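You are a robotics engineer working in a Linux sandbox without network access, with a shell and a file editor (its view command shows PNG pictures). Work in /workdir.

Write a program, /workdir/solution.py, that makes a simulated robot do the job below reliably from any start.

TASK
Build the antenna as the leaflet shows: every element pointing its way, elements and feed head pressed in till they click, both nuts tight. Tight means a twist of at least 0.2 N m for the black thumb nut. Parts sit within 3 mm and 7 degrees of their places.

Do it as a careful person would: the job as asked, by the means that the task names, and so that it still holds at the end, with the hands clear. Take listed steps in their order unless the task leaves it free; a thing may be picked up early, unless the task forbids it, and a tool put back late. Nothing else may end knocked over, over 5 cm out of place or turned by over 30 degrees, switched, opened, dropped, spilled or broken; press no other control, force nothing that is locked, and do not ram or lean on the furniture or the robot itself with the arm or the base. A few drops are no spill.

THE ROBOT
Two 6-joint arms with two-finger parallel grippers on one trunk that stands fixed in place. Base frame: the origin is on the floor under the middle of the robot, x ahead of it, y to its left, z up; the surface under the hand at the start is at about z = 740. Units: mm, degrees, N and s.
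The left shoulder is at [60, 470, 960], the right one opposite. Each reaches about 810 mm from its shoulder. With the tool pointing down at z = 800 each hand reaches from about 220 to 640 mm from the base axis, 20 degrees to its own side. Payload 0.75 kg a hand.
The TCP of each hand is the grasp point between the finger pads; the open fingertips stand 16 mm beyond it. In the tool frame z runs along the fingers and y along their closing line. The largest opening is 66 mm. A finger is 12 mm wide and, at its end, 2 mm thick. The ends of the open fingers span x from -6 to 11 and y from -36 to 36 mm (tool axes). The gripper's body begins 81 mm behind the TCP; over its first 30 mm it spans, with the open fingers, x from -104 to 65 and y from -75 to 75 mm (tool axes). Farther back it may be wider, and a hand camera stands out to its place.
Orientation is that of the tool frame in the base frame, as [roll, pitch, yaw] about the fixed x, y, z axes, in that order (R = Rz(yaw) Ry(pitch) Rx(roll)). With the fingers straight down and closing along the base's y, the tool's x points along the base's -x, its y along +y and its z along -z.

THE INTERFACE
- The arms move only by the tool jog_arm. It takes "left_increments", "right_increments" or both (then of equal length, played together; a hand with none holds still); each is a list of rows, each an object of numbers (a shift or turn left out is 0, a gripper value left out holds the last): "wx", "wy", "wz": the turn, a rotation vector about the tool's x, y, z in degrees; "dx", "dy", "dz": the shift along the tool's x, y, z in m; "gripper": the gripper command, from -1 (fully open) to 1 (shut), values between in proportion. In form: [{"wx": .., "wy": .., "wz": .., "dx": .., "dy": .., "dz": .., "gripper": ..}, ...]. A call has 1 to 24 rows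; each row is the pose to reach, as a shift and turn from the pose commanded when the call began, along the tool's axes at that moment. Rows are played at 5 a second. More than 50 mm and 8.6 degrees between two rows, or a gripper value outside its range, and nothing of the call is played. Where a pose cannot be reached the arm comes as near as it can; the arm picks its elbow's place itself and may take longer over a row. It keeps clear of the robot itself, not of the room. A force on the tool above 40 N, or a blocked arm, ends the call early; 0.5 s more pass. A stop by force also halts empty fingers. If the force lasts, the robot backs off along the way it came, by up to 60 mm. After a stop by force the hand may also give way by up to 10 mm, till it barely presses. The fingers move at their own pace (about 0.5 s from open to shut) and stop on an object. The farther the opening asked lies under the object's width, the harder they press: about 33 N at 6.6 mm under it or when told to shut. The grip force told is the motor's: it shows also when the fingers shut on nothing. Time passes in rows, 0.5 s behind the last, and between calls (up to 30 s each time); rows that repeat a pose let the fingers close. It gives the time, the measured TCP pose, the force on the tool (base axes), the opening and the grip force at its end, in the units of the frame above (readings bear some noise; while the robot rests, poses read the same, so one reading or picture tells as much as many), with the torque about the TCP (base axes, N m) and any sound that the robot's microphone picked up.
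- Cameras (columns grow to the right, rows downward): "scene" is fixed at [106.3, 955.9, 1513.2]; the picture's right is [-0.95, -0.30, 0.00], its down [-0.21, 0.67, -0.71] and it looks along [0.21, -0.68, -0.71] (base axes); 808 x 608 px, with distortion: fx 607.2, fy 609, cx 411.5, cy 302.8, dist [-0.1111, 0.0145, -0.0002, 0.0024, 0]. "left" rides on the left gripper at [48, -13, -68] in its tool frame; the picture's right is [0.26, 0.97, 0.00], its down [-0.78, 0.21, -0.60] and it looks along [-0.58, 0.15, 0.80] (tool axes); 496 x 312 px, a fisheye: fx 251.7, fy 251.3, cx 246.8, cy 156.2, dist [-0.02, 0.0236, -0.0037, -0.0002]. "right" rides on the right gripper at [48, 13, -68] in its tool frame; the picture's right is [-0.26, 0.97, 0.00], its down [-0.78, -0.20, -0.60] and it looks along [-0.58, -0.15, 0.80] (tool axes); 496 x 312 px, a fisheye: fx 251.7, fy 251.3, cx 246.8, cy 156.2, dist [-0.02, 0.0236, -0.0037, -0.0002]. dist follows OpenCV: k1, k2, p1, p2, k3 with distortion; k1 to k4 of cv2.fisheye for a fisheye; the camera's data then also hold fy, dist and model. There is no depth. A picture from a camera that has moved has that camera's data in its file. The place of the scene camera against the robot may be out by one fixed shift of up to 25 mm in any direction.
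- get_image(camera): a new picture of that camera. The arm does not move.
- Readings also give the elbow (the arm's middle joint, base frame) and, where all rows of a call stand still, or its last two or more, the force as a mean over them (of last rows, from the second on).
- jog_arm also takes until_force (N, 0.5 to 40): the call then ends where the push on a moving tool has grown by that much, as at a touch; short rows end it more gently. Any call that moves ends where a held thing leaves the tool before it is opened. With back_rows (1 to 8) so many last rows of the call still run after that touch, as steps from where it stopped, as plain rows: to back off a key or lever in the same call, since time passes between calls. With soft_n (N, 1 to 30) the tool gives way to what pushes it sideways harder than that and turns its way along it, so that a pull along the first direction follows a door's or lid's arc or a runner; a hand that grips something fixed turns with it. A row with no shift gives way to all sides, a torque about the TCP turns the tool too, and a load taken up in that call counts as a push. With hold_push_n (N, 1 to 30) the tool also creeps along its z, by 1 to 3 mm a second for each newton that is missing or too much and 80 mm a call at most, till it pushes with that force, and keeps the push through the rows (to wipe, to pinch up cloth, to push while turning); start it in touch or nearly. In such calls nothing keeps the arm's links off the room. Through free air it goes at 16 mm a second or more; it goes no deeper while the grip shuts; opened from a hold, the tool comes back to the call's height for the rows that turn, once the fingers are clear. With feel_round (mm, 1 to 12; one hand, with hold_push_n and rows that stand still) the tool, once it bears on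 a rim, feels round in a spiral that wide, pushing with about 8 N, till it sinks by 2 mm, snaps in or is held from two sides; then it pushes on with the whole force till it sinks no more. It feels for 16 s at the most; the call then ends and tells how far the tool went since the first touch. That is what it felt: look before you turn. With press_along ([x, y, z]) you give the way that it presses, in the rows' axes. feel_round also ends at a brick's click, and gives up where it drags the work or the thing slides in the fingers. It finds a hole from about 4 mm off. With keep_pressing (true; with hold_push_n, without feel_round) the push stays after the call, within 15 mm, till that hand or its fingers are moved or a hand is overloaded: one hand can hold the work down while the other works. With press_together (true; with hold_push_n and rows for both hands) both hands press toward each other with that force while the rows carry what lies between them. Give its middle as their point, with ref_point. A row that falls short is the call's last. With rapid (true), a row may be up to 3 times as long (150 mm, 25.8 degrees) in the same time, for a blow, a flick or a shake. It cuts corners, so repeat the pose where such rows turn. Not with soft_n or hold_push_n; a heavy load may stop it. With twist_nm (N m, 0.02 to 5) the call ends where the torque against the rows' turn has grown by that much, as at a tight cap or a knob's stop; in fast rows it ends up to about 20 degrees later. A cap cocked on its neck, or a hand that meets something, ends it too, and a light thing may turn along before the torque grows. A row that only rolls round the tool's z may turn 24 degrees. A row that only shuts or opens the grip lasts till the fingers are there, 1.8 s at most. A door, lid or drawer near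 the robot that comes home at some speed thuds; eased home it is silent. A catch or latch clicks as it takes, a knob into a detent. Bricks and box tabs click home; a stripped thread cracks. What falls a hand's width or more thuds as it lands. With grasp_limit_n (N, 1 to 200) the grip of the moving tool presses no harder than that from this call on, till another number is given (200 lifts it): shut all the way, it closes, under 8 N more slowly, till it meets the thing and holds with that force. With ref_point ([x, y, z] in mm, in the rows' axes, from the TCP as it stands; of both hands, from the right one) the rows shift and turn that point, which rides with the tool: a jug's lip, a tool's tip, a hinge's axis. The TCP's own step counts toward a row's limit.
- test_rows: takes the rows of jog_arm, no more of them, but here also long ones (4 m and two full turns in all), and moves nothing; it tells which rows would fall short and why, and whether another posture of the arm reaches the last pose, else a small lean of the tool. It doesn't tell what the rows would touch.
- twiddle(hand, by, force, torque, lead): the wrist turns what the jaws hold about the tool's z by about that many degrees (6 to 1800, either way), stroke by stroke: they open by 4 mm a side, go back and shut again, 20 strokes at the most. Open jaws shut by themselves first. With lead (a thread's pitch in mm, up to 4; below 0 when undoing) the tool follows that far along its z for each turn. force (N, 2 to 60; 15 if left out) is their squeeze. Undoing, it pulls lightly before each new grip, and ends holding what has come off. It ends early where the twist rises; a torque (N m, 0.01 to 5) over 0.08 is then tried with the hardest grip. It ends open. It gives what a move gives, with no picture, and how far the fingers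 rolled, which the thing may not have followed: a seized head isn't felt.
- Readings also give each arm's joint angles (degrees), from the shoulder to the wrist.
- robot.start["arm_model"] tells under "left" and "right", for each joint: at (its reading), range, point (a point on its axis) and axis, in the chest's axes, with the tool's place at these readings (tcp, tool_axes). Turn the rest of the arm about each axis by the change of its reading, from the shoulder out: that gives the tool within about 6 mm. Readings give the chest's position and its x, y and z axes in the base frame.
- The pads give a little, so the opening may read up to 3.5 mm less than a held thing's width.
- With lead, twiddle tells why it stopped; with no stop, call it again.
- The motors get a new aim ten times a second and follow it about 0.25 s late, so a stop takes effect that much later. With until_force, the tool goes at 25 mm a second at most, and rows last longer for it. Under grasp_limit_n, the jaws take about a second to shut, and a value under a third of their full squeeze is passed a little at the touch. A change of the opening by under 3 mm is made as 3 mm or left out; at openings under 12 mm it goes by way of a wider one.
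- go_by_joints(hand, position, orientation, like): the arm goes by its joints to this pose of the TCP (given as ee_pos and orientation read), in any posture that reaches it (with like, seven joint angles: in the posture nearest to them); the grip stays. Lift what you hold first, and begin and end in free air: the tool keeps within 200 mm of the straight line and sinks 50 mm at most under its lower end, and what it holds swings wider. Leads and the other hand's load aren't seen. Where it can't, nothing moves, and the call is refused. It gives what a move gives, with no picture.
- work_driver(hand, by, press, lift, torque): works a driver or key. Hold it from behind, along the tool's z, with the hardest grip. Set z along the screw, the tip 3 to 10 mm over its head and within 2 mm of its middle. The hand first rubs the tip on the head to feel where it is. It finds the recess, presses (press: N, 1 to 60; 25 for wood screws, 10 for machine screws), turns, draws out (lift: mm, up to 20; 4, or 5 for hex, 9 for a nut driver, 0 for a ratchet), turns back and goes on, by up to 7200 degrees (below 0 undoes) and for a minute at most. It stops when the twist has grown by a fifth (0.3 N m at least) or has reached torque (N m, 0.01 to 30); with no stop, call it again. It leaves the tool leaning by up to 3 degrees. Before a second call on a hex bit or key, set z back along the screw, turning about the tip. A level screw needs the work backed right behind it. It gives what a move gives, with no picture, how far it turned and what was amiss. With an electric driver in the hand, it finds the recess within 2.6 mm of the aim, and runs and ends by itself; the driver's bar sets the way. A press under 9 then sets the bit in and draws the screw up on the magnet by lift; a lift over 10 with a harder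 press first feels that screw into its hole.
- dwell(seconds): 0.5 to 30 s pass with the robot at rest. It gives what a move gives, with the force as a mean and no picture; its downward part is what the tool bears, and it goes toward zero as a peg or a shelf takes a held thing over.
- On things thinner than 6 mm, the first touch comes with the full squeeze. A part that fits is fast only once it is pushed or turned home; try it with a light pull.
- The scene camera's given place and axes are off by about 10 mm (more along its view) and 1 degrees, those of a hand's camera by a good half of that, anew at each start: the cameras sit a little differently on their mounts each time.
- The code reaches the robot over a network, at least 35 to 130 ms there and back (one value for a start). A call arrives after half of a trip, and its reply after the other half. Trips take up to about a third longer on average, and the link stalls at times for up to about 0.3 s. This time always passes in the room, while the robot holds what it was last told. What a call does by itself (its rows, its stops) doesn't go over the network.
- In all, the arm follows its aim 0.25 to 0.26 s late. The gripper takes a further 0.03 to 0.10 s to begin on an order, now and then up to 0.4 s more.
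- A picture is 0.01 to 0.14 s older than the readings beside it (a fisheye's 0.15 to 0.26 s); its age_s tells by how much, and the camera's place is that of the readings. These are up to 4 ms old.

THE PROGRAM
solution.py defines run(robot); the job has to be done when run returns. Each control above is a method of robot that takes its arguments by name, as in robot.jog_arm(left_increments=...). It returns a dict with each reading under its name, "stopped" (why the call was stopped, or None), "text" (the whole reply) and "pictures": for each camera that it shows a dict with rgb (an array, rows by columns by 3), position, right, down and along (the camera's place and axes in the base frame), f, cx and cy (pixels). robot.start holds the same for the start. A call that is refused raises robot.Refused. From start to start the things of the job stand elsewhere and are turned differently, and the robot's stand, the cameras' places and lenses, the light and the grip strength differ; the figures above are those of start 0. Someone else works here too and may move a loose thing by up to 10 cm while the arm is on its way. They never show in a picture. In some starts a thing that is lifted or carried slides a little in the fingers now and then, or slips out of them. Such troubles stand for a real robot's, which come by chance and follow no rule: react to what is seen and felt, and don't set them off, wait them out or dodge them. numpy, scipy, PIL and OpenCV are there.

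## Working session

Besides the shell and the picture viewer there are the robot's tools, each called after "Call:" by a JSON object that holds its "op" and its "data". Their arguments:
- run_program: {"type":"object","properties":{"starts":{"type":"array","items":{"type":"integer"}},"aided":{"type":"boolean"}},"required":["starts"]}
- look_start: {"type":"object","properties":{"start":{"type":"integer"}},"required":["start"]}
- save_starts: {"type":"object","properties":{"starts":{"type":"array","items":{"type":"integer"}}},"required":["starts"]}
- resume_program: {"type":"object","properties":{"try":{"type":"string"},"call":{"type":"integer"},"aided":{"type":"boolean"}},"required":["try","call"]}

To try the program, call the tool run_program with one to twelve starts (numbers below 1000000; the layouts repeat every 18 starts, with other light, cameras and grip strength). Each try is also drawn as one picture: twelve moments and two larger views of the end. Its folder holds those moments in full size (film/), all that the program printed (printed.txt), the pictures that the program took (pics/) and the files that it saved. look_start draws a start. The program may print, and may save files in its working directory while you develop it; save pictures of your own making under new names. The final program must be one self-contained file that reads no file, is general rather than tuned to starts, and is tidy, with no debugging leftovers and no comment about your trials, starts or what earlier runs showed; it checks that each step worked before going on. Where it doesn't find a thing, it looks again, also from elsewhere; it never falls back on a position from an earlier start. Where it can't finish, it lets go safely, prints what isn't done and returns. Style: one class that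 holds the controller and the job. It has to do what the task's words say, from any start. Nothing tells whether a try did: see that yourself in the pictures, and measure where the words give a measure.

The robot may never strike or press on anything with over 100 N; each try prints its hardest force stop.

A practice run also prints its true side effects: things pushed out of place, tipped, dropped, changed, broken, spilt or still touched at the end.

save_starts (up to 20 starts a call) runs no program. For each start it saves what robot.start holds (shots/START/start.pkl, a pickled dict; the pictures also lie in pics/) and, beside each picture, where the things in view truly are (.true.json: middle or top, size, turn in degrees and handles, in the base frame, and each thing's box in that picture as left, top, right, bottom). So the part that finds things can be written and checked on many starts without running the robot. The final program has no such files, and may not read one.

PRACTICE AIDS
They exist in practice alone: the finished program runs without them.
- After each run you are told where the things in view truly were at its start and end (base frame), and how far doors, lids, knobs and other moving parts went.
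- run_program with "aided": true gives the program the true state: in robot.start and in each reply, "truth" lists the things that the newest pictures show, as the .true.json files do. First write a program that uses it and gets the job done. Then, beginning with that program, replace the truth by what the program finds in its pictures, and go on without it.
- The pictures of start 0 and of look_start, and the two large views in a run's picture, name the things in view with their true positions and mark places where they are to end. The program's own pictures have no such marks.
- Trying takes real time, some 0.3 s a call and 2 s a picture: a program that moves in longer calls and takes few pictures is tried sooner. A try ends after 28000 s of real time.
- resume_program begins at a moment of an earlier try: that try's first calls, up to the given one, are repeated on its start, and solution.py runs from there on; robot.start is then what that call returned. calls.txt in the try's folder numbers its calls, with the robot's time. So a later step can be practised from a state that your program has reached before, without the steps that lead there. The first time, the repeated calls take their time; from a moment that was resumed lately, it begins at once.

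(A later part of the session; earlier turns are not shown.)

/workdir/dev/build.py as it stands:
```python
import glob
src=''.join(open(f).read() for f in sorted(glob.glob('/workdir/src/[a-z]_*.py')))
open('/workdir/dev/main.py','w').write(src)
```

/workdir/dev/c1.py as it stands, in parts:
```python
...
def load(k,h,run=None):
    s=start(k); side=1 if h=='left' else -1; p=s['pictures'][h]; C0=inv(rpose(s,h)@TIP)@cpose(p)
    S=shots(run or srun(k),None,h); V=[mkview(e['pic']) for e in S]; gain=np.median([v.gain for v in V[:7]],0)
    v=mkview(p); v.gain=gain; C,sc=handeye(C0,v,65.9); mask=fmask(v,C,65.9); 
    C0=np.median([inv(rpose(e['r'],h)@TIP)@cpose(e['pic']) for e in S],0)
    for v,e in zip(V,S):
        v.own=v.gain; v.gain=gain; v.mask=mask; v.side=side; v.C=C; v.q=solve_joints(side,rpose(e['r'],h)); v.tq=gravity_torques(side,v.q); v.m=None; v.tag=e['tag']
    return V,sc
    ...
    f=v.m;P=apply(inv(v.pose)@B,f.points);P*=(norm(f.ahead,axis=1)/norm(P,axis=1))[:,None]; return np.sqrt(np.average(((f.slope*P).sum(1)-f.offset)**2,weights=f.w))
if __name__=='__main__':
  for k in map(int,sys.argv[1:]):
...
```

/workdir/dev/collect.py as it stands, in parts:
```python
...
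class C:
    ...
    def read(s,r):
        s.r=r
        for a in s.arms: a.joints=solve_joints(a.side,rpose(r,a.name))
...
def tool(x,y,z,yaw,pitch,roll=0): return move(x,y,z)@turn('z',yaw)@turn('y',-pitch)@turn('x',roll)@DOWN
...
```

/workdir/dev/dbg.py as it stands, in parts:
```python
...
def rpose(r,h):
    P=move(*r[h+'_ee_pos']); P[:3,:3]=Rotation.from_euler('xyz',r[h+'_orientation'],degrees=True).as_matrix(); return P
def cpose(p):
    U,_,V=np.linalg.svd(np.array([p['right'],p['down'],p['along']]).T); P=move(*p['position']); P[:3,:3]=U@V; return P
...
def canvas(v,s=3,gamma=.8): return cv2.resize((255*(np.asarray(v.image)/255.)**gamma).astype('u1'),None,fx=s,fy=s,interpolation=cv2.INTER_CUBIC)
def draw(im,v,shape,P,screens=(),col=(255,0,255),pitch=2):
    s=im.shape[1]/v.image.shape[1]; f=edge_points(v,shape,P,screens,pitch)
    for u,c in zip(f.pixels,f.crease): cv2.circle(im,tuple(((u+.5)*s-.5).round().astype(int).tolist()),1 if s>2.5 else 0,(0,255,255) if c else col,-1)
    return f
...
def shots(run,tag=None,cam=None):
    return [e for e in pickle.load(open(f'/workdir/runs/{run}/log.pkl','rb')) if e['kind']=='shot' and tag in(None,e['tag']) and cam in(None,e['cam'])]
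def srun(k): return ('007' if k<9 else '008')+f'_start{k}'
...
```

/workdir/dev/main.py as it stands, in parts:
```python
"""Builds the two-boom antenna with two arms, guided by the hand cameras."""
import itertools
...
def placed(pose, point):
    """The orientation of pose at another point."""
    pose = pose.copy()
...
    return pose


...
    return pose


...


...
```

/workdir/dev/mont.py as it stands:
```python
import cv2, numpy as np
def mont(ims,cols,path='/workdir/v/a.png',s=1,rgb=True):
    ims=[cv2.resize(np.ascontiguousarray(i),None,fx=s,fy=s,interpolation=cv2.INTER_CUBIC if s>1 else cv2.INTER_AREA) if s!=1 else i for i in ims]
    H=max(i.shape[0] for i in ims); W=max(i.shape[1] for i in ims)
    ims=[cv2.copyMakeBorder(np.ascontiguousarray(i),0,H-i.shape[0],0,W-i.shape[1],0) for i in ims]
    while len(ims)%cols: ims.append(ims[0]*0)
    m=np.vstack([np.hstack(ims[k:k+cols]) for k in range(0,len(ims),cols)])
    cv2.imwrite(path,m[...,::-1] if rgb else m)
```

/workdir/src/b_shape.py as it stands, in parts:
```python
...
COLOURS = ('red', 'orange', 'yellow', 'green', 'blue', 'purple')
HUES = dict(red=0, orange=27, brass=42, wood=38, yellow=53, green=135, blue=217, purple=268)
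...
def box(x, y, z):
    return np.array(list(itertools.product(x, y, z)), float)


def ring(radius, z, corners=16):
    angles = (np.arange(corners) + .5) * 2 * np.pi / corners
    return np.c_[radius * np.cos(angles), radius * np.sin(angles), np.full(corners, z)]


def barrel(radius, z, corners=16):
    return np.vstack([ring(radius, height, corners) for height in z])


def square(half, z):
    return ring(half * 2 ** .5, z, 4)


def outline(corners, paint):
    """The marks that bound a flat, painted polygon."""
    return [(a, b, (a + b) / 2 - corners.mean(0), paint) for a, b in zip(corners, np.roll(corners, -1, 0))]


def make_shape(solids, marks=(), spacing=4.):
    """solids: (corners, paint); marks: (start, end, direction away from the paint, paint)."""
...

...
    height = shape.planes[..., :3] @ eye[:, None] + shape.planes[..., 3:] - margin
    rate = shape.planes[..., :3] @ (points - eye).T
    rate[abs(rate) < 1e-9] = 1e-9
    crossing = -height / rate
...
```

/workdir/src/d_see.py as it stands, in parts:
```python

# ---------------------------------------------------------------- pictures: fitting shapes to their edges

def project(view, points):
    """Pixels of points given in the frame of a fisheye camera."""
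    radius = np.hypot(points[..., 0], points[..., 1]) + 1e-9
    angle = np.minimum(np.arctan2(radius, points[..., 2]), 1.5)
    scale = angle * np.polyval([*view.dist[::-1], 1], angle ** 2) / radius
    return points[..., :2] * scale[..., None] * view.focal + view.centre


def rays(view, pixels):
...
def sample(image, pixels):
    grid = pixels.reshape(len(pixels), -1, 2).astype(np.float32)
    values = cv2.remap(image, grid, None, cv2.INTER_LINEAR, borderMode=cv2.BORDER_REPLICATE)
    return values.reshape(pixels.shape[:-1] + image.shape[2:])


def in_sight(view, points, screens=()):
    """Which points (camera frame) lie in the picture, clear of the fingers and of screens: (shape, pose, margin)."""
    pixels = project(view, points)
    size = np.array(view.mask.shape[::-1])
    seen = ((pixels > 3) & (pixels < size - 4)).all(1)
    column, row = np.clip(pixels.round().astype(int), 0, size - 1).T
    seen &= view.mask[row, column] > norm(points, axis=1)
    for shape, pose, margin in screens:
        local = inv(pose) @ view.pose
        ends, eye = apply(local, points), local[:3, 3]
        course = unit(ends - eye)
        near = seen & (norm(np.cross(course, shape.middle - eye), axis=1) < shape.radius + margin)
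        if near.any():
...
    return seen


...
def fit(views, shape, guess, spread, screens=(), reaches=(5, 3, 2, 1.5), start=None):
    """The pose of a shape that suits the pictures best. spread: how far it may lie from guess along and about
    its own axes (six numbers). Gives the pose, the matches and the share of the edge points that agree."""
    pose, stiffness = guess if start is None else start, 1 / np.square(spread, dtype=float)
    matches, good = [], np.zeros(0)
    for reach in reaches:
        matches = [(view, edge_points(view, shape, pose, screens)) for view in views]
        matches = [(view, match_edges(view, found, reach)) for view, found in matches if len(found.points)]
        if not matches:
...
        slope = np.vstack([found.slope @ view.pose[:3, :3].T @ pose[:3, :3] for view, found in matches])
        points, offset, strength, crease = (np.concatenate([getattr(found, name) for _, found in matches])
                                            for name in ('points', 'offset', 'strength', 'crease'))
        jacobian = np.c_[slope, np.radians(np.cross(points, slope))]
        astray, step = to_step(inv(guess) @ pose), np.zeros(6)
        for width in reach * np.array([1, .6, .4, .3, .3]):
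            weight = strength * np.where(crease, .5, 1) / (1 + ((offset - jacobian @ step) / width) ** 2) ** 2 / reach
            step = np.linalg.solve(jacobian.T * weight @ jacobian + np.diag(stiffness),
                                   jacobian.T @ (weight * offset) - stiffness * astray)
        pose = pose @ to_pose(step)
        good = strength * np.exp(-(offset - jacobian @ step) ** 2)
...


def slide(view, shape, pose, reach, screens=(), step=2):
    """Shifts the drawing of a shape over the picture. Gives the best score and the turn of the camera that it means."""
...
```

View /workdir/v/a.png

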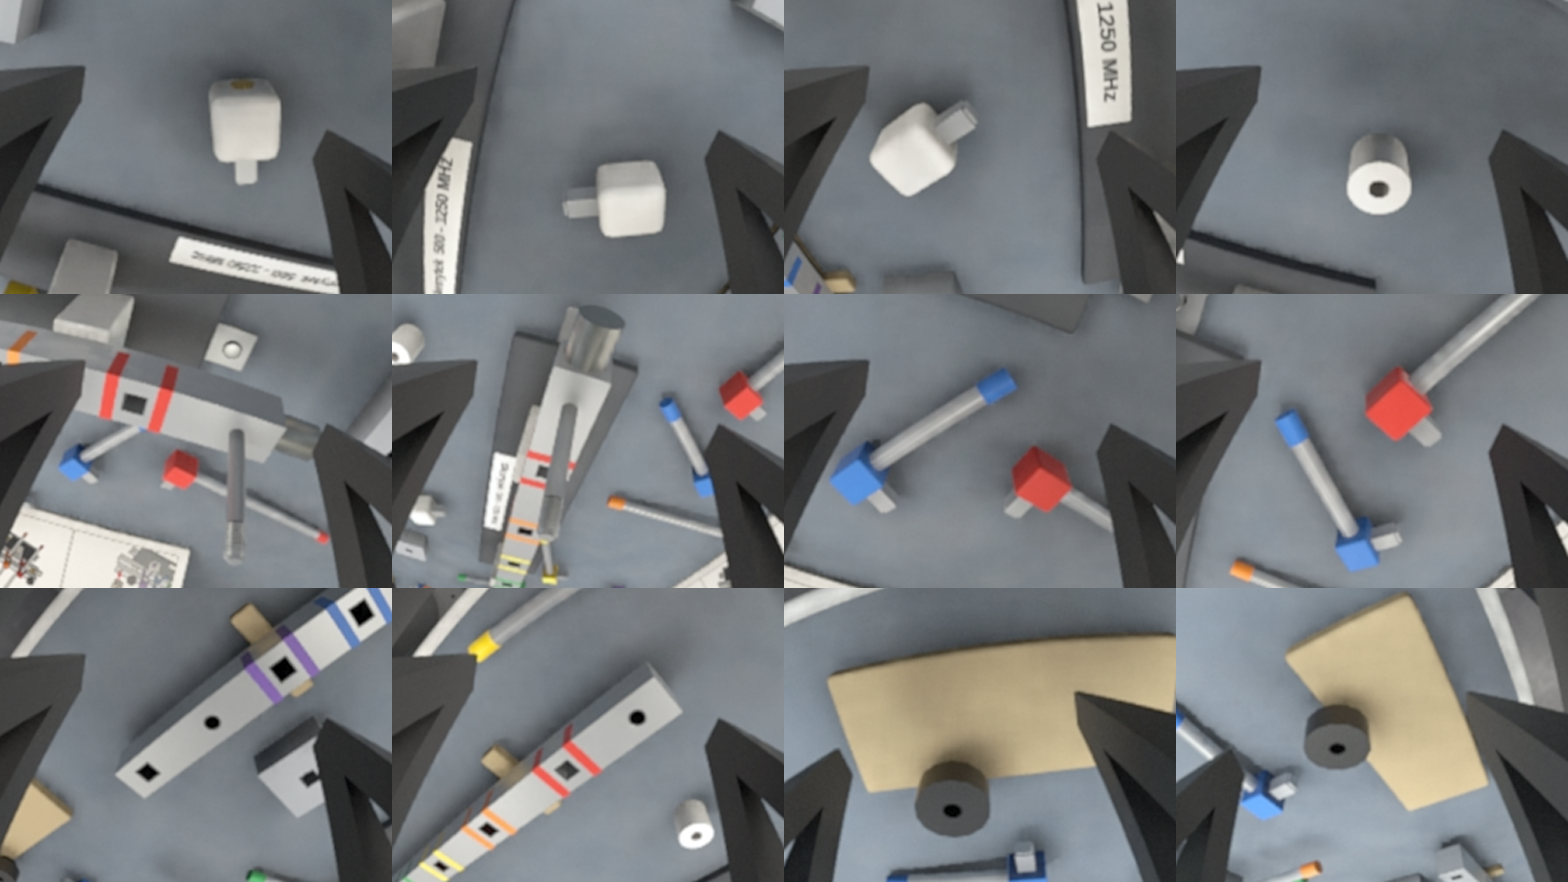

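```bash
cd /workdir; export OMP_NUM_THREADS=1 OPENBLAS_NUM_THREADS=1
cat > src/a_geo.py <<'E'
"""Builds the two-boom antenna with two arms, guided by the hand cameras."""
import itertools
from types import SimpleNamespace as Record

import cv2
import numpy as np
from numpy.linalg import inv, norm
from scipy.optimize import least_squares
from scipy.spatial import ConvexHull
from scipy.spatial.transform import Rotation

cv2.setNumThreads(1)


# ---------------------------------------------------------------- poses (4 x 4 or stacks of them, mm and degrees)

def move(x=0., y=0., z=0.):
    pose = np.zeros(np.broadcast(x, y, z).shape + (4, 4)) + np.eye(4)
    pose[..., 0, 3], pose[..., 1, 3], pose[..., 2, 3] = x, y, z
    return pose


def turn(axis, angle):
    i, j = {'x': (1, 2), 'y': (2, 0), 'z': (0, 1)}[axis]
    pose = np.zeros(np.shape(angle) + (4, 4)) + np.eye(4)
    pose[..., i, i] = pose[..., j, j] = np.cos(np.radians(angle))
    pose[..., j, i] = np.sin(np.radians(angle))
    pose[..., i, j] = -pose[..., j, i]
    return pose


def to_pose(step):
    step = np.array(step, float)
    pose = move(*step.T[:3])
    pose[..., :3, :3] = Rotation.from_rotvec(step[..., 3:], degrees=True).as_matrix()
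    return pose


def to_step(pose):
    return np.concatenate([pose[..., :3, 3], Rotation.from_matrix(pose[..., :3, :3]).as_rotvec(degrees=True)], -1)


def apply(pose, points):
    points = np.asarray(points, float)
    shift = pose[..., :3, 3] if points.ndim == 1 else pose[..., None, :3, 3]
    return points @ np.swapaxes(pose[..., :3, :3], -1, -2) + shift


def placed(pose, point):
    """The orientation of pose at another point."""
    pose = pose.copy()
    pose[..., :3, 3] = point
    return pose


def frame(point, z, toward_x):
    """The pose at point with the given z axis, and with x as near to toward_x as may be."""
    z = unit(np.asarray(z, float))
    y = unit(np.cross(z, toward_x))
    pose = move(*point)
    pose[:3, :3] = np.c_[np.cross(y, z), y, z]
    return pose


def between(a, b, shares):
    return a @ to_pose(np.multiply.outer(shares, to_step(inv(a) @ b)))


def gap(a, b):
    """How far two poses lie apart: distance and angle."""
    step = to_step(inv(a) @ b)
    return norm(step[..., :3], axis=-1), norm(step[..., 3:], axis=-1)


def unit(vectors):
    return vectors / (norm(vectors, axis=-1, keepdims=True) + 1e-12)


def angle_between(a, b):
    return np.degrees(np.arccos(np.clip((unit(np.asarray(a, float)) * unit(np.asarray(b, float))).sum(-1), -1, 1)))


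def wrap(angle):
    return (angle + 180) % 360 - 180

E
cat > src/c_models.py <<'E'

# ---------------------------------------------------------------- the kit
# A boom's frame lies on its top face at the red end's stud, with y toward the red end.
# The frame of any other part lies in the middle of its body, with a peg pointing down and a rod along x.

TABLE, BOOM_TOP = 740., 811.5
SOCKETS = (39., 96., 147., 193., 235., 275.)     # from the red end's stud
FAR_STUD, FEED_SOCKET, STUD_TOP = 312., 349., 57.
LENGTHS = (159, 134, 113, 96, 81, 69)
BOOM = box((-10, 10), (-364, 16), (-20, 0))
BANDS = np.array([(0, side * 9.5 - place, 0) for place in SOCKETS for side in (1, -1)])


def boom_marks(sockets):
    marks = []
    for place in sockets:
        marks += outline(square(4, .05) - [0, place, 0], 'black')
    for place, colour in zip(SOCKETS, COLOURS):
        for side, (offset, away) in itertools.product((1, -1), ((7, -1), (12, 1))):
            corners = np.array([(-10.05, 0, -18), (-10.05, 0, .05), (10.05, 0, .05), (10.05, 0, -18)])
            corners[:, 1] = side * offset - place
            marks += [(a, b, (0, side * away, 0), colour) for a, b in zip(corners, corners[1:])]
    return marks


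def lower_boom():
    studs = [(barrel(2.9, (0, STUD_TOP), 12) - [0, place, 0], 'metal') for place in (0, FAR_STUD)]
    return make_shape([(BOOM, 'metal')] + studs, boom_marks(SOCKETS))


def upper_boom():
    marks = boom_marks(SOCKETS + (FEED_SOCKET,))
    for place, height in itertools.product((0, FAR_STUD), (.05, -20.05)):
        marks += outline(ring(3.4, height, 8) - [0, place, 0], 'black')
    return make_shape([(BOOM, 'metal')], marks)


def stand():
    floor = TABLE - BOOM_TOP
    solids = [(box((-35, 35), (-304, -16), (floor, floor + 6)), 'black'),
              (barrel(8, (16, 36), 12)[:, [0, 2, 1]] - [0, 0, 10], 'metal')]
    solids += [(box((-10, 10), (-12 - place, 12 - place), (floor + 6, -20)), 'metal') for place in (68, 252)]
    solids += [(box((-10, 10), (-10 - place, 10 - place), (floor, floor + 6)), 'metal') for place in (6, 314)]
    return make_shape(solids)


def element(colour):
    end = LENGTHS[COLOURS.index(colour)] - 9
    return make_shape([(box(*[(-9, 9)] * 3), colour), (box((-3.6, 3.6), (-3.6, 3.6), (-20, -9)), 'metal'),
                       (barrel(4, (9, end - 12), 12)[:, ::-1], 'metal'),
                       (barrel(4.6, (end - 12, end), 12)[:, ::-1], colour)])


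def feed_head():
    body = np.vstack([box(*np.roll([(-11, 11), (-9, 9), (-9, 9)], k, 0)) for k in range(3)])
    return make_shape([(body, 'white'), (box((-3.6, 3.6), (-3.6, 3.6), (-25, -11)), 'metal')],
                      outline(ring(3.5, 11.05, 6), 'brass'))


def collar(radius, height, paint):
    holes = [outline(ring(3.4, end * (height / 2 + .05), 8), 'black') for end in (1, -1)]
    return make_shape([(barrel(radius, (-height / 2, height / 2), 24), paint)], holes[0] + holes[1])


def block(width, length, height, paint, holes=()):
    """A fixture, with its frame on its top face."""
    marks = [mark for x, y in holes for mark in outline(square(4, .05) + [x, y, 0], 'black')]
    return make_shape([(box((-width / 2, width / 2), (-length / 2, length / 2), (-height, 0)), paint)], marks)


# ---------------------------------------------------------------- the gripper, in the frame midway between its fingertips

def finger_solid(side, width):
    sections = {0: ((4.9, 0), (4.9, 1.9)), 52: ((23.8, 5.2), (15.2, 24.8)), 64: ((30, 6.4), (30, 24), (18, 26)),
                88: ((28, 8), (28, 24))}
    return np.array([(x * k, side * (width / 2 + y), -depth)
                     for depth, corners in sections.items() for x, y in corners for k in (-1, 1)])


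def finger_outline(width):
    """The edges of the open fingers that the hand's own camera sees against the bench."""
    marks = []
    for side in (-1, 1):
        def corner(x, y, depth):
            return np.array([x, side * (width / 2 - .18 + y), -depth])
        marks += [(corner(-4.2, 0, 0), corner(4.2, 0, 0), (0, -side, .3), 'black'),
                  (corner(-5.26, .1, 1), corner(-19.42, 4.04, 40), (0, -side, 0), 'black'),
                  (corner(5.19, 2.53, 1.5), corner(9.65, 12.46, 24), (1, 0, .5), 'black')]
    return make_shape([], marks)

E
cat > src/e_kin.py <<'E'

# ---------------------------------------------------------------- the arms

DOWN = np.diag([-1., 1., -1., 1.])
TIP = move(3.8, 0, 14.8)                    # the grip frame, midway between the fingertips, in the tool frame
UPPER_ARM, FOREARM, HAND, BEND = 305.853, 300., 199.744, 11.227
LOWEST = np.array([-170, -95, 23, -165, 14, -170])
HIGHEST = np.array([170, 66, 170, 165, 121, 170])
SAG = np.array([0, .65, 0, 0, 0, 0])        # how far each joint rests from its aim, friction aside
OPEN = 66.
# An arm's errors: joint offsets, give of the wrist joints under the hand's weight, the camera's seat.
USUAL_ERRORS = np.r_[0, -.2, -.15, 0, 0, 0, 0, -.3, 1.2, np.zeros(6)]
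ERROR_SPREAD = np.r_[.9, .6, .6, 2, 1.6, 2.7, .3, .4, .3, [.3] * 3, [.2] * 3]


def links(side, joints):
    """The frames of the six joints (each turns about its own z or y) and of the tool."""
    joints = np.moveaxis(joints, -1, 0)
    frames = [move(60, 470 * side, 960) @ turn('z', joints[0])]
    frames.append(frames[-1] @ turn('y', joints[1] + BEND))
    frames.append(frames[-1] @ move(z=UPPER_ARM) @ turn('y', joints[2] - BEND))
    frames.append(frames[-1] @ move(z=FOREARM) @ turn('z', joints[3]))
    frames.append(frames[-1] @ turn('y', joints[4]))
    frames.append(frames[-1] @ turn('z', joints[5]))
    return frames + [frames[-1] @ move(z=HAND)]


def solve_joints(side, tool):
    """The joint angles for a pose of the tool, elbow up; out of reach, those of the stretched arm."""
    x, y, z = np.moveaxis(tool[..., :3, 3] - HAND * tool[..., :3, 2] - (60, 470 * side, 960), -1, 0)
    cosine = (x * x + y * y + z * z - UPPER_ARM ** 2 - FOREARM ** 2) / (2 * UPPER_ARM * FOREARM)
    elbow = np.arccos(np.clip(cosine, -1, 1))
    shoulder = np.arctan2(np.hypot(x, y), z) - np.arctan2(FOREARM * np.sin(elbow), UPPER_ARM + FOREARM * np.cos(elbow))
    waist, shoulder, elbow = np.degrees([np.arctan2(y, x), shoulder, elbow])
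    rest = np.moveaxis(turn('y', -shoulder - elbow) @ turn('z', -waist) @ tool, (-2, -1), (0, 1))
    wrist = np.arctan2([rest[1, 2], np.hypot(rest[0, 2], rest[1, 2]), rest[2, 1]], [rest[0, 2], rest[2, 2], -rest[2, 0]])
    return np.stack([waist, shoulder - BEND, elbow + BEND, *np.degrees(wrist)], -1)


def leeway(joints):
    """How far the joints are from the nearest of their limits."""
    return np.minimum(joints - LOWEST, HIGHEST - joints).min(-1)


def joint_errors(side, joints, errors):
    """What has to be added to the readings of the joints to get their true angles."""
    frames = links(side, joints)
    lever = apply(frames[5], [-44, -3, 100]) - frames[3][..., :3, 3]
    torques = [.0069 * (lever[..., 0] * link[..., 1, axis] - lever[..., 1] * link[..., 0, axis])
               for link, axis in zip(frames[3:], (2, 1, 2))]
    return errors[:6] + np.stack([0 * torques[0]] * 3 + torques, -1) * np.r_[0, 0, 0, errors[6:9]]


def grip_pose(side, readings, errors):
    return links(side, readings + joint_errors(side, readings, errors))[-1] @ TIP


def calibrate(arms, boom):
    """Finds the arms' errors and the lower boom's place from all sightings of that boom."""
    def misfit(values):
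        pose = move(*values[:2], BOOM_TOP) @ turn('z', values[2])
        rows = []
        for arm, errors in zip(arms, values[3:].reshape(2, -1)):
            rows.append((errors - USUAL_ERRORS) / ERROR_SPREAD)
            if arm.sightings:
                readings, seen, root = map(np.array, zip(*arm.sightings))
                cameras = grip_pose(arm.side, readings, errors) @ to_pose(errors[9:]) @ arm.mount
                off = np.einsum('nij,nj->ni', root, to_step(inv(cameras @ seen) @ pose))
                size = (off ** 2).sum(1, keepdims=True) / 30 + 1e-9
                rows.append((off * np.sqrt(np.log1p(size) / size)).ravel())
        return np.concatenate(rows)
    values = np.r_[to_step(boom)[[0, 1, 5]], arms[0].errors, arms[1].errors]
    values = least_squares(misfit, values, x_scale='jac', max_nfev=15).x
    arms[0].errors, arms[1].errors = values[3:].reshape(2, -1)
    return move(*values[:2], BOOM_TOP) @ turn('z', values[2])

E
python3 - <<'E'
p='/workdir/src/d_see.py'; s=open(p).read()
s=s.replace("""            return Record(pose=pose, matches=[], score=0., count=0, good=np.zeros(0), solid=np.zeros(0))""","""            return Record(pose=pose, score=0., count=0, good=np.zeros(0), solid=np.zeros(0), knowledge=np.zeros((6, 6)))""")
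s=s.replace("""    return Record(pose=pose, matches=matches, good=good, count=len(good), score=good[~crease].sum() / max((~crease).sum(), 1),
                  solid=np.concatenate([found.solid for _, found in matches]))""","""    return Record(pose=pose, matches=matches, good=good[~crease], count=(~crease).sum(),
                  score=good[~crease].sum() / max((~crease).sum(), 1), knowledge=jacobian.T * good ** 2 @ jacobian / 4,
                  solid=np.concatenate([found.solid for _, found in matches])[~crease])""")
open(p,'w').write(s)
E
cat > src/f_find.py <<'E'

# ---------------------------------------------------------------- pictures: finding things

def make_view(picture, pose, gain=None, mask=None):
    """gain makes the bench top's colour (1, 1, 1); mask holds the depth from which each pixel is hidden."""
    image = picture['rgb'].astype(np.float32)
    return Record(image=image, pose=pose, dist=np.array(picture['dist']), focal=np.array([picture['f'], picture['fy']]),
                  centre=np.array([picture['cx'], picture['cy']]), blobs={},
                  gain=1 / np.median(image[:70].reshape(-1, 3), 0) if gain is None else gain,
                  mask=np.full(image.shape[:2], 1e9, np.float32) if mask is None else mask)


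def find_mount(view, width):
    """The camera's true seat in the grip frame, from a view of the open fingers posed at its nominal seat."""
    fingers, camera, tries = finger_outline(width), view.pose, []
    for depth in (-9, -3, 3, 9):
        point = camera[:3, 2] * depth
        swing = slide(view, fingers, move(*point), 48, step=3)[1]
        start = move(*apply(camera @ swing @ inv(camera), point))
        tries.append(fit([view], fingers, np.eye(4), [6, 6, 6, .3, .3, .3], start=start, reaches=(8, 5, 3, 2)))
    best = max(tries, key=lambda result: result.score)
    return inv(best.pose) @ camera, best.score


def finger_mask(view, mount, width):
    """The depth at which each line of sight of a hand's camera meets that hand's fingers."""
    height, breadth = view.mask.shape
    pixels = np.stack(np.meshgrid(np.arange(0, breadth, 2), np.arange(0, height, 2)), -1).reshape(-1, 2) + .5
    fingers = make_shape([(finger_solid(side, width), 'black') for side in (1, -1)], spacing=50)
    depth = 1e3 * entry(fingers, mount[:3, 3], apply(mount, rays(view, pixels) * 1e3), .6)
    depth = cv2.erode(depth.reshape(height // 2, -1).astype(np.float32), np.ones((3, 3)))
    return cv2.resize(depth, (breadth, height), interpolation=cv2.INTER_NEAREST)


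def painted(view, paint, colours):
    """Which of these colours of a view may be the given paint."""
    grey = (colours * view.gain * [.88, 1, 1.14]).astype(np.float32)
    hue, saturation, value = np.moveaxis(cv2.cvtColor(grey.reshape(-1, 1, 3), cv2.COLOR_RGB2HSV).reshape(grey.shape), -1, 0)
    if paint == 'white':
        return (saturation < .2) & (value > 1.45)
    if paint == 'metal':
        return (saturation < .2) & (value > 1.15)
    if paint == 'black':
        return value < .68
    window, least = dict(green=(35, .27), blue=(18, .42), purple=(25, .27), wood=(14, .17)).get(paint, (13, .3))
    return (abs(wrap(hue - HUES[paint])) < window) & (saturation > least) & (value > .45)


def blobs(view, paint):
    """The lines of sight to the patches of a paint, and the angles (radians) that they span."""
    if paint not in view.blobs:
        area = (painted(view, paint, view.image) & (view.mask > 1e3)).astype(np.uint8)
        if paint in ('white', 'black'):
            area = cv2.morphologyEx(area, cv2.MORPH_OPEN, cv2.getStructuringElement(cv2.MORPH_ELLIPSE, (7, 7)))
        _, _, stats, middles = cv2.connectedComponentsWithStats(area)
        keep = stats[1:, 4] > 4
        view.blobs[paint] = (rays(view, middles[1:][keep]) @ view.pose[:3, :3].T,
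                             np.sqrt(stats[1:, 4][keep]) / view.focal[0])
    return view.blobs[paint]


def at_height(eye, courses, height):
    return eye + courses * (height - eye[..., 2:]) / np.minimum(courses[..., 2:], -1e-3)


def band_pose(views, height, wanted, screens=()):
    """The level pose of a boom that explains most patches of the bands' colours, and how many of its bands show."""
    points, colours = [np.zeros((0, 3))], []
    for view, (index, colour) in itertools.product(views, enumerate(COLOURS)):
        found = at_height(view.pose[:3, 3], blobs(view, colour)[0], height - 3)
        found = found[in_sight(view, apply(inv(view.pose), found), screens) & (abs(found[:, 0] - 450) < 300)]
        points.append(found)
        colours += [index] * len(found)
    points, colours = np.vstack(points)[:, :2], np.array(colours, int)
    few = np.unique(np.c_[(points / 8).round(), colours], axis=0, return_index=True)[1]
    first, second = (index.ravel() for index in np.meshgrid(few, few))
    course, best = points[first] - points[second], (0., np.eye(4))
    for a, b in itertools.combinations(range(len(BANDS)), 2):
        span = BANDS[a, 1] - BANDS[b, 1]
        pairs = (colours[first] == a // 2) & (colours[second] == b // 2) & (abs(norm(course, axis=1) - span) < 6)
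        poses = (move(*points[first[pairs]].T, height) @ turn('z', np.degrees(np.arctan2(*(course[pairs] * [-1, 1]).T)))
                 @ move(*-BANDS[a]))
        poses = poses[wanted(poses)]
        if span > 80 and len(poses):
            bands = apply(poses, BANDS)[..., :2]
            scores = sum(np.exp(-(norm(bands[:, k, None] - points[colours == k // 2], axis=-1).min(1, initial=99) / 6) ** 2)
                         for k in range(len(BANDS)))
            best = max(best, (scores.max(), poses[scores.argmax()]), key=lambda pair: pair[0])
    return best[::-1]

E
python3 - <<'E'
p='/workdir/src/b_shape.py'; s=open(p).read()
i=s.index('def blocks(')
s=s[:i]+'''def entry(shape, eye, points, margin=0.):
    """After what share of their way the lines from eye to points (in the shape's frame) enter the shape; inf if never."""
    height = shape.planes[..., :3] @ eye[:, None] + shape.planes[..., 3:] - margin
    rate = shape.planes[..., :3] @ (points - eye).T
    rate[abs(rate) < 1e-9] = 1e-9
    crossing = -height / rate
    enter = np.maximum(np.where(rate < 0, crossing, 0).max(1), 0)
    leave = np.minimum(np.where(rate > 0, crossing, 1).min(1), 1)
    return np.where(enter < leave, enter, np.inf).min(0)

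'''
open(p,'w').write(s)
p='/workdir/src/d_see.py'; s=open(p).read()
s=s.replace("seen[near] = ~blocks(shape, eye, (ends - .4 * course)[near], margin)","seen[near] = entry(shape, eye, (ends - .4 * course)[near], margin) > 1")
open(p,'w').write(s)
E
python3 dev/build.py
cat > dev/c2.py <<'E'
from dbg import *
import time
LB=lower_boom()
def repose(a,v): v.pose=grip_pose(a.side,v.readings,a.errors)@to_pose(a.errors[9:])@a.mount; v.blobs={}
def sight(a,v,B):
    repose(a,v); n=len(a.sightings)
    st=v.pose@slide(v,LB,B,40 if n<1 else 24 if n<4 else 12)[1]@inv(v.pose)@B
    r=fit([v],LB,st,[10,10,10,3,3,3],reaches=(7,5,3,2,1.5))
    if r.score>.45 and r.count>110:
        a.sightings.append((v.readings,inv(v.pose)@r.pose,np.linalg.cholesky(r.knowledge+1e-6*np.eye(6)).T)); return True
def calib(k):
    s=start(k); arms=[]
    for h,side in(('left',1),('right',-1)):
        S=shots(srun(k),None,h); C0=inv(rpose(S[0]['r'],h)@TIP)@cpose(S[0]['pic'])
        gain=np.median([make_view(e['pic'],C0).gain for e in S[:7]],0)
        for p in [s['pictures'][h]]+[e['pic'] for e in S[7:]]:
            v=make_view(p,C0,gain); C,sc=find_mount(v,65.9)
            if sc>.88: break
        mask=finger_mask(v,C,65.9); a=Record(name=h,side=side,mount=C,errors=USUAL_ERRORS,sightings=[],views=[make_view(e['pic'],C,gain,mask) for e in S],sc=sc)
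        for v,e in zip(a.views,S): v.readings=solve_joints(side,rpose(e['r'],h)); repose(a,v)
        arms.append(a)
    L,R=arms; c=[band_pose([L.views[i]],BOOM_TOP,lambda P:(P[:,1,1]>.97)&(P[:,0,3]>370)) for i in(0,1,3,7)]; j=int(np.argmax([x[1] for x in c])); B=c[j][0]; j=(0,1,3,7)[j]
    for a,order in((L,[j]+[i for i in range(len(L.views)) if i!=j]),(R,[6,4,1,3,2,0,5]+list(range(7,len(R.views))))):
        for i in order:
            if sight(a,a.views[i],B): B=calibrate(arms,B)
    for a in arms:
        for v in a.views: repose(a,v); v.image=v.image.astype('u1')
    return arms,B
def cal(k):
    arms,B=pickle.load(open(f'/workdir/cache/cal{k}.pkl','rb'))
    for a in arms:
        for v in a.views: v.image=v.image.astype('f4')
    return arms,B
if __name__=='__main__':
    for k in map(int,sys.argv[1:]):
        t=time.time(); arms,B=calib(k); pickle.dump((arms,B),open(f'/workdir/cache/cal{k}.pkl','wb'))
        print(k,to_step(B)[[0,1,5]].round(1),*[f"{a.sc:.2f} n{len(a.sightings)} {a.errors[:6].round(1)}" for a in arms],'%.0fs'%(time.time()-t))
E
mkdir -p cache; cd dev; (python3 c2.py 0 1 2 3 4 5 6 7 8 > /tmp/a.txt 2>&1 &  python3 c2.py 9 10 11 12 13 14 15 16 17 > /tmp/b.txt 2>&1; wait); cat /tmp/a.txt /tmp/b.txt
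```

```text
Traceback (most recent call last):
  File "/workdir/dev/c2.py", line 36, in <module>
    t=time.time(); arms,B=calib(k); pickle.dump((arms,B),open(f'/workdir/cache/cal{k}.pkl','wb'))
                          ~~~~~^^^
  File "/workdir/dev/c2.py", line 17, in calib
    v=make_view(p,C0,gain); C,sc=find_mount(v,65.9)
                                 ~~~~~~~~~~^^^^^^^^
  File "/workdir/dev/main.py", line 489, in find_mount
    swing = slide(view, fingers, move(*point), 48, step=3)[1]
            ~~~~~^^^^^^^^^^^^^^^^^^^^^^^^^^^^^^^^^^^^^^^^^
  File "/workdir/dev/main.py", line 379, in slide
    found = edge_points(view, shape, pose, screens, 5.)
  File "/workdir/dev/main.py", line 316, in edge_points
    seen = in_sight(view, apply(local, points), [(shape, pose, 0.), *screens])
  File "/workdir/dev/main.py", line 299, in in_sight
    seen[near] = entry(shape, eye, (ends - .4 * course)[near], margin) > 1
                 ~~~~~^^^^^^^^^^^^^^^^^^^^^^^^^^^^^^^^^^^^^^^^^^^^^^^^
  File "/workdir/dev/main.py", line 168, in entry
    return np.where(enter < leave, enter, np.inf).min(0)
           ~~~~~~~~~~~~~~~~~~~~~~~~~~~~~~~~~~~~~~~~~~^^^
ValueError: zero-size array to reduction operation minimum which has no identity
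Traceback (most recent call last):
  File "/workdir/dev/c2.py", line 36, in <module>
    t=time.time(); arms,B=calib(k); pickle.dump((arms,B),open(f'/workdir/cache/cal{k}.pkl','wb'))
                          ~~~~~^^^
  File "/workdir/dev/c2.py", line 17, in calib
    v=make_view(p,C0,gain); C,sc=find_mount(v,65.9)
                                 ~~~~~~~~~~^^^^^^^^
  File "/workdir/dev/main.py", line 489, in find_mount
    swing = slide(view, fingers, move(*point), 48, step=3)[1]
            ~~~~~^^^^^^^^^^^^^^^^^^^^^^^^^^^^^^^^^^^^^^^^^
  File "/workdir/dev/main.py", line 379, in slide
    found = edge_points(view, shape, pose, screens, 5.)
  File "/workdir/dev/main.py", line 316, in edge_points
    seen = in_sight(view, apply(local, points), [(shape, pose, 0.), *screens])
  File "/workdir/dev/main.py", line 299, in in_sight
    seen[near] = entry(shape, eye, (ends - .4 * course)[near], margin) > 1
                 ~~~~~^^^^^^^^^^^^^^^^^^^^^^^^^^^^^^^^^^^^^^^^^^^^^^^^
  File "/workdir/dev/main.py", line 168, in entry
    return np.where(enter < leave, enter, np.inf).min(0)
           ~~~~~~~~~~~~~~~~~~~~~~~~~~~~~~~~~~~~~~~~~~^^^
ValueError: zero-size array to reduction operation minimum which has no identity
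```

```bash
cd /workdir; export OMP_NUM_THREADS=1 OPENBLAS_NUM_THREADS=1
sed -i 's/np.inf).min(0)$/np.inf).min(0, initial=np.inf)/' src/b_shape.py; python3 dev/build.py
cd dev; (python3 c2.py 0 1 2 3 4 5 6 7 8 > /tmp/a.txt 2>&1 &  python3 c2.py 9 10 11 12 13 14 15 16 17 > /tmp/b.txt 2>&1; wait); cat /tmp/a.txt /tmp/b.txt | tail -20
```

```text
0 [450.2 364.    0.1] 0.97 n9 [ 0.5 -0.4  0.2 -1.2  0.1 -1.8] 0.97 n6 [ 0.4 -0.  -0.4 -0.6  0.1 -1.5] 2s
1 [443.5 468.6   0.4] 0.93 n10 [-0.9  0.   0.   3.8  1.9  1.9] 0.93 n4 [-0.4 -0.  -0.8  2.6  1.1  0.7] 2s
2 [452.  362.   -0.3] 0.90 n8 [ 0.  -0.1  0.3 -0.8 -1.3 -2.6] 0.91 n6 [-0.9 -0.4  0.5  1.5  0.3  1.2] 2s
3 [452.  366.3   0.1] 0.96 n9 [-1.3  0.  -0.1  4.1 -0.7  3. ] 0.97 n5 [-0.2  0.2 -0.6  1.  -0.4  3.3] 2s
4 [439.3 366.8   0.3] 0.94 n8 [ 0.1 -0.5  0.6  0.7  2.4 -2.8] 0.80 n6 [ 0.2  0.1 -0.5  0.5  2.5  2.3] 3s
5 [446.8 362.4  -0. ] 0.95 n8 [ 0.5 -0.4  0.4 -1.8  0.5 -5.8] 0.97 n5 [-0.6 -0.4  0.2  1.7  1.4  2. ] 2s
6 [451.4 375.6   1.4] 0.97 n9 [ 1.2 -0.1  0.1  1.1  0.4  2.2] 0.58 n6 [-0.2 -1.  -2.5  0.5  1.3 -0. ] 4s
7 [446.6 261.2  -0.2] 0.93 n8 [ 0.6 -0.4  0.1 -2.4  0.7 -0.8] 0.95 n3 [-0.4 -0.3  0.3  0.1  2.1  6.2] 2s
8 [507.  311.1  -0.4] 0.94 n8 [-0.1 -0.1 -0.1 -0.8 -2.  -0.7] 0.95 n6 [-0.2  0.  -0.4 -0.2 -0.1  3.1] 2s
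9 [455.4 465.2  -0. ] 0.95 n9 [-0.8  0.3 -0.6  2.3 -1.1  0.9] 0.98 n4 [ 0.6  0.1 -0.5 -1.2 -1.3  1.1] 2s
10 [508.4 511.9  -0.1] 0.90 n9 [ 0.4  0.1 -0.3 -1.4 -1.8  0.7] 0.99 n3 [-0.7 -0.3 -0.3  1.3 -0.7 -2.4] 2s
11 [452.8 259.6  -0.7] 0.92 n8 [-1.4  0.   0.1  1.9 -2.1  2.1] 0.93 n8 [-0.9  0.4 -0.8  0.2  3.  -4.4] 2s
12 [460.9 461.5  -0.4] 0.88 n10 [-0.1 -0.1 -0.3 -0.6 -2.5  5.7] 0.95 n3 [-0.8 -0.1 -0.3  0.9 -0.1 -1. ] 2s
13 [507.3 507.8  -0.3] 0.92 n10 [ 0.7 -0.  -0.3 -3.5 -1.7 -4.5] 0.51 n2 [-1.3  0.3 -0.4  2.2  0.8  2.5] 3s
14 [447.2 462.2  -0. ] 0.93 n10 [ 0.9 -0.3 -0.1 -3.   1.3 -1. ] 0.95 n4 [ 0.5  0.1 -0.1 -2.3  1.5 -0.9] 2s
15 [452.5 264.2   0. ] 0.97 n8 [ 1.1 -0.3  0.1 -2.8 -0.4  1.7] 0.95 n8 [-0.8 -0.1 -0.2  1.8 -0.   2.1] 2s
16 [500.4 464.3  -0. ] 0.97 n9 [-0.3 -0.1  0.   0.7 -0.  -1.1] 0.96 n6 [ 0.4  0.  -0.1 -0.7 -0.4 -1.3] 2s
17 [500.5 511.2  -0.2] 0.95 n9 [-0.4 -0.  -0.1  0.  -0.  -0.9] 0.94 n4 [-0.9 -0.2 -0.3  1.5  2.1 -1.5] 2s
```

```bash
cd /workdir/dev; export OMP_NUM_THREADS=1; python3 - <<'E'
from c2 import *
ims=[]
for k in(4,6,13):
    arms,B=cal(k); a=arms[1]; S=shots(srun(k),None,'right'); C0=inv(rpose(S[0]['r'],'right')@TIP)@cpose(S[0]['pic'])
    res=[]
    for v in a.views:
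        v.pose=C0; v.mask=v.mask*0+1e9; C,sc=find_mount(v,65.9); res.append((round(sc,2),*(C[:3,3]-C0[:3,3]).round(1).tolist()))
    print(k,[r[0].item() for r in res],res[0][1:],res[-1][1:])
    v.pose=C; im=canvas(v,2); draw(im,v,finger_outline(65.9),np.eye(4)); ims.append(im[150:])
mont(ims,1,s=.8)
E
```

```text
4 [0.84, 0.88, 0.84, 0.84, 0.84, 0.89, 0.85, 0.84, 0.86, 0.87, 0.87, 0.88, 0.62, 0.8] (-2.6, -0.5, -2.7) (-2.7, -0.4, -3.0)
6 [0.95, 0.91, 0.59, 0.97, 0.6, 0.96, 0.97, 0.93, 0.96, 0.96, 0.97, 0.96, 0.58, 0.63] (7.5, 1.3, -1.1) (-12.4, 5.5, 2.9)
13 [0.97, 0.95, 0.73, 0.96, 0.96, 0.98, 0.94, 0.96, 0.95, 0.93, 0.98, 0.92, 0.6, 0.52] (-6.4, -4.1, 18.5) (-2.2, 1.5, 0.0)<stdin>:7: RuntimeWarning: invalid value encountered in multiply
```

View /workdir/v/a.png

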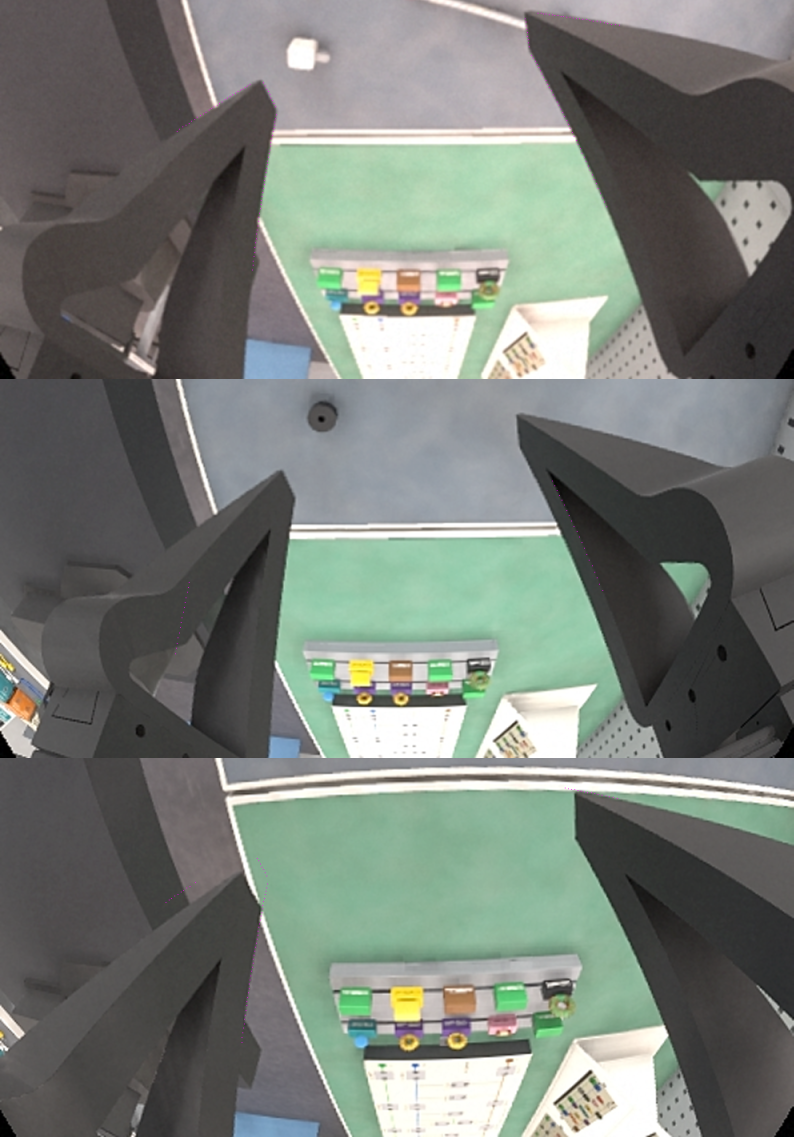

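```bash
cd /workdir; export OMP_NUM_THREADS=1 OPENBLAS_NUM_THREADS=1
python3 - <<'E'
p='/workdir/src/f_find.py'; s=open(p).read()
s=s.replace("for depth in (-9, -3, 3, 9):","for depth in range(-18, 19, 6):").replace("slide(view, fingers, move(*point), 48, step=3)","slide(view, fingers, move(*point), 60, step=3)")
open(p,'w').write(s)
p='/workdir/src/e_kin.py'; s=open(p).read()
s=s.replace("        rows = []\n","        rows = [values[2:3]]\n")
open(p,'w').write(s)
p='/workdir/dev/c2.py'; s=open(p).read()
i=s.index("        for p in [s['pic"); j=s.index("        mask=finger_mask")
s=s[:i]+"        v=make_view(dict(S[0]['pic'],rgb=np.median([e['pic']['rgb'] for e in S[:7]],0)),C0,gain); C,sc=find_mount(v,65.9)\n"+s[j:]
open(p,'w').write(s)
E
python3 dev/build.py
cd dev; (python3 c2.py 0 1 2 3 4 5 6 7 8 > /tmp/a.txt 2>&1 &  python3 c2.py 9 10 11 12 13 14 15 16 17 > /tmp/b.txt 2>&1; wait); cat /tmp/a.txt /tmp/b.txt | sed 's/\[[^]]*\]//2g' | paste - - -
cat > r2.py <<'E'
from c2 import *
def rect(V,M,xs,ys,res,screens=(),pick=6,tick=50):
    g=np.stack(np.meshgrid(np.arange(*xs,res),np.arange(*ys,res)),-1); P=np.c_[g.reshape(-1,2),np.zeros(g.size//2)]; W=apply(M,P); acc=0;ws=1e-30
    for v in V:
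        A=apply(inv(v.pose),W); ok=in_sight(v,A,screens); c=sample(v.image,project(v,A).reshape(g.shape)).reshape(-1,3)*v.gain
        cos=abs(unit(v.pose[:3,3]-W)@M[:3,2]); w=ok*(cos*100/norm(A,axis=1))**pick; acc=acc+c*w[:,None]; ws=ws+w
    im=np.clip(acc/ws[:,None]*[.88,1,1.14]*110,0,255).reshape(g.shape[:2]+(3,)).astype('u1')
    t=tick//5
    for x in range(int(np.ceil(xs[0]/t))*t,xs[1],t):
        u=int((x-xs[0])/res); im[:5 if x%tick else 10,u]=255,0,0
        if x%tick==0: cv2.putText(im,str(x),(u+2,20),0,.4,(255,0,0))
    for y in range(int(np.ceil(ys[0]/t))*t,ys[1],t):
        u=int((y-ys[0])/res); im[u,:5 if y%tick else 10]=255,0,0
        if y%tick==0: cv2.putText(im,str(y),(12,u+4),0,.4,(255,0,0))
    return im
TOP=np.array([[0,-1,0,0],[-1,0,0,0],[0,0,-1,0],[0,0,0,1.]])   # picture x = s along boom, picture y = toward robot
if __name__=='__main__':
    out=[]
    for k in map(int,sys.argv[2:]):
        arms,B=cal(k); V=arms[0].views+arms[1].views
        out.append(rect(V,B@move(z=float(sys.argv[1])-BOOM_TOP)@TOP,(-400,750),(-280,340),1.4,tick=100,pick=4))
    mont(out,2)
E
python3 r2.py 748 0 2 3 8 10 16
```

```text
0 [450.2 364.    0.1] 0.96 n9  0.98 n6  2s	1 [443.5 468.5   0.3] 0.98 n10  0.98 n4  2s	2 [452.  361.9  -0.3] 0.86 n8  0.95 n6  3s
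3 [452.  366.2   0.1] 0.98 n9  0.98 n6  2s	4 [439.3 366.7   0.3] 0.96 n8  0.86 n6  2s	5 [446.9 362.6  -0.1] 0.99 n8  0.97 n6  2s
6 [448.9 366.1   0.2] 0.97 n9  0.96 n6  2s	7 [446.5 261.1  -0.2] 0.97 n8  0.94 n3  2s	8 [507.  311.2  -0.4] 0.98 n8  0.97 n6  2s
9 [455.4 465.2  -0. ] 0.97 n9  0.97 n4  2s	10 [508.4 512.2  -0.1] 0.98 n9  0.98 n3  2s	11 [452.8 259.6  -0.7] 0.97 n8  0.93 n8  3s
12 [460.9 461.6  -0.4] 0.94 n10  0.96 n3  2s	13 [507.1 510.4  -0. ] 0.92 n10  0.98 n2  2s	14 [447.2 462.3  -0. ] 0.92 n10  0.95 n4  2s
15 [452.6 264.1   0. ] 0.97 n8  0.94 n7  3s	16 [500.3 464.3  -0. ] 0.98 n9  0.98 n6  2s	17 [500.5 511.2  -0.2] 0.96 n9  0.98 n4  2s
```

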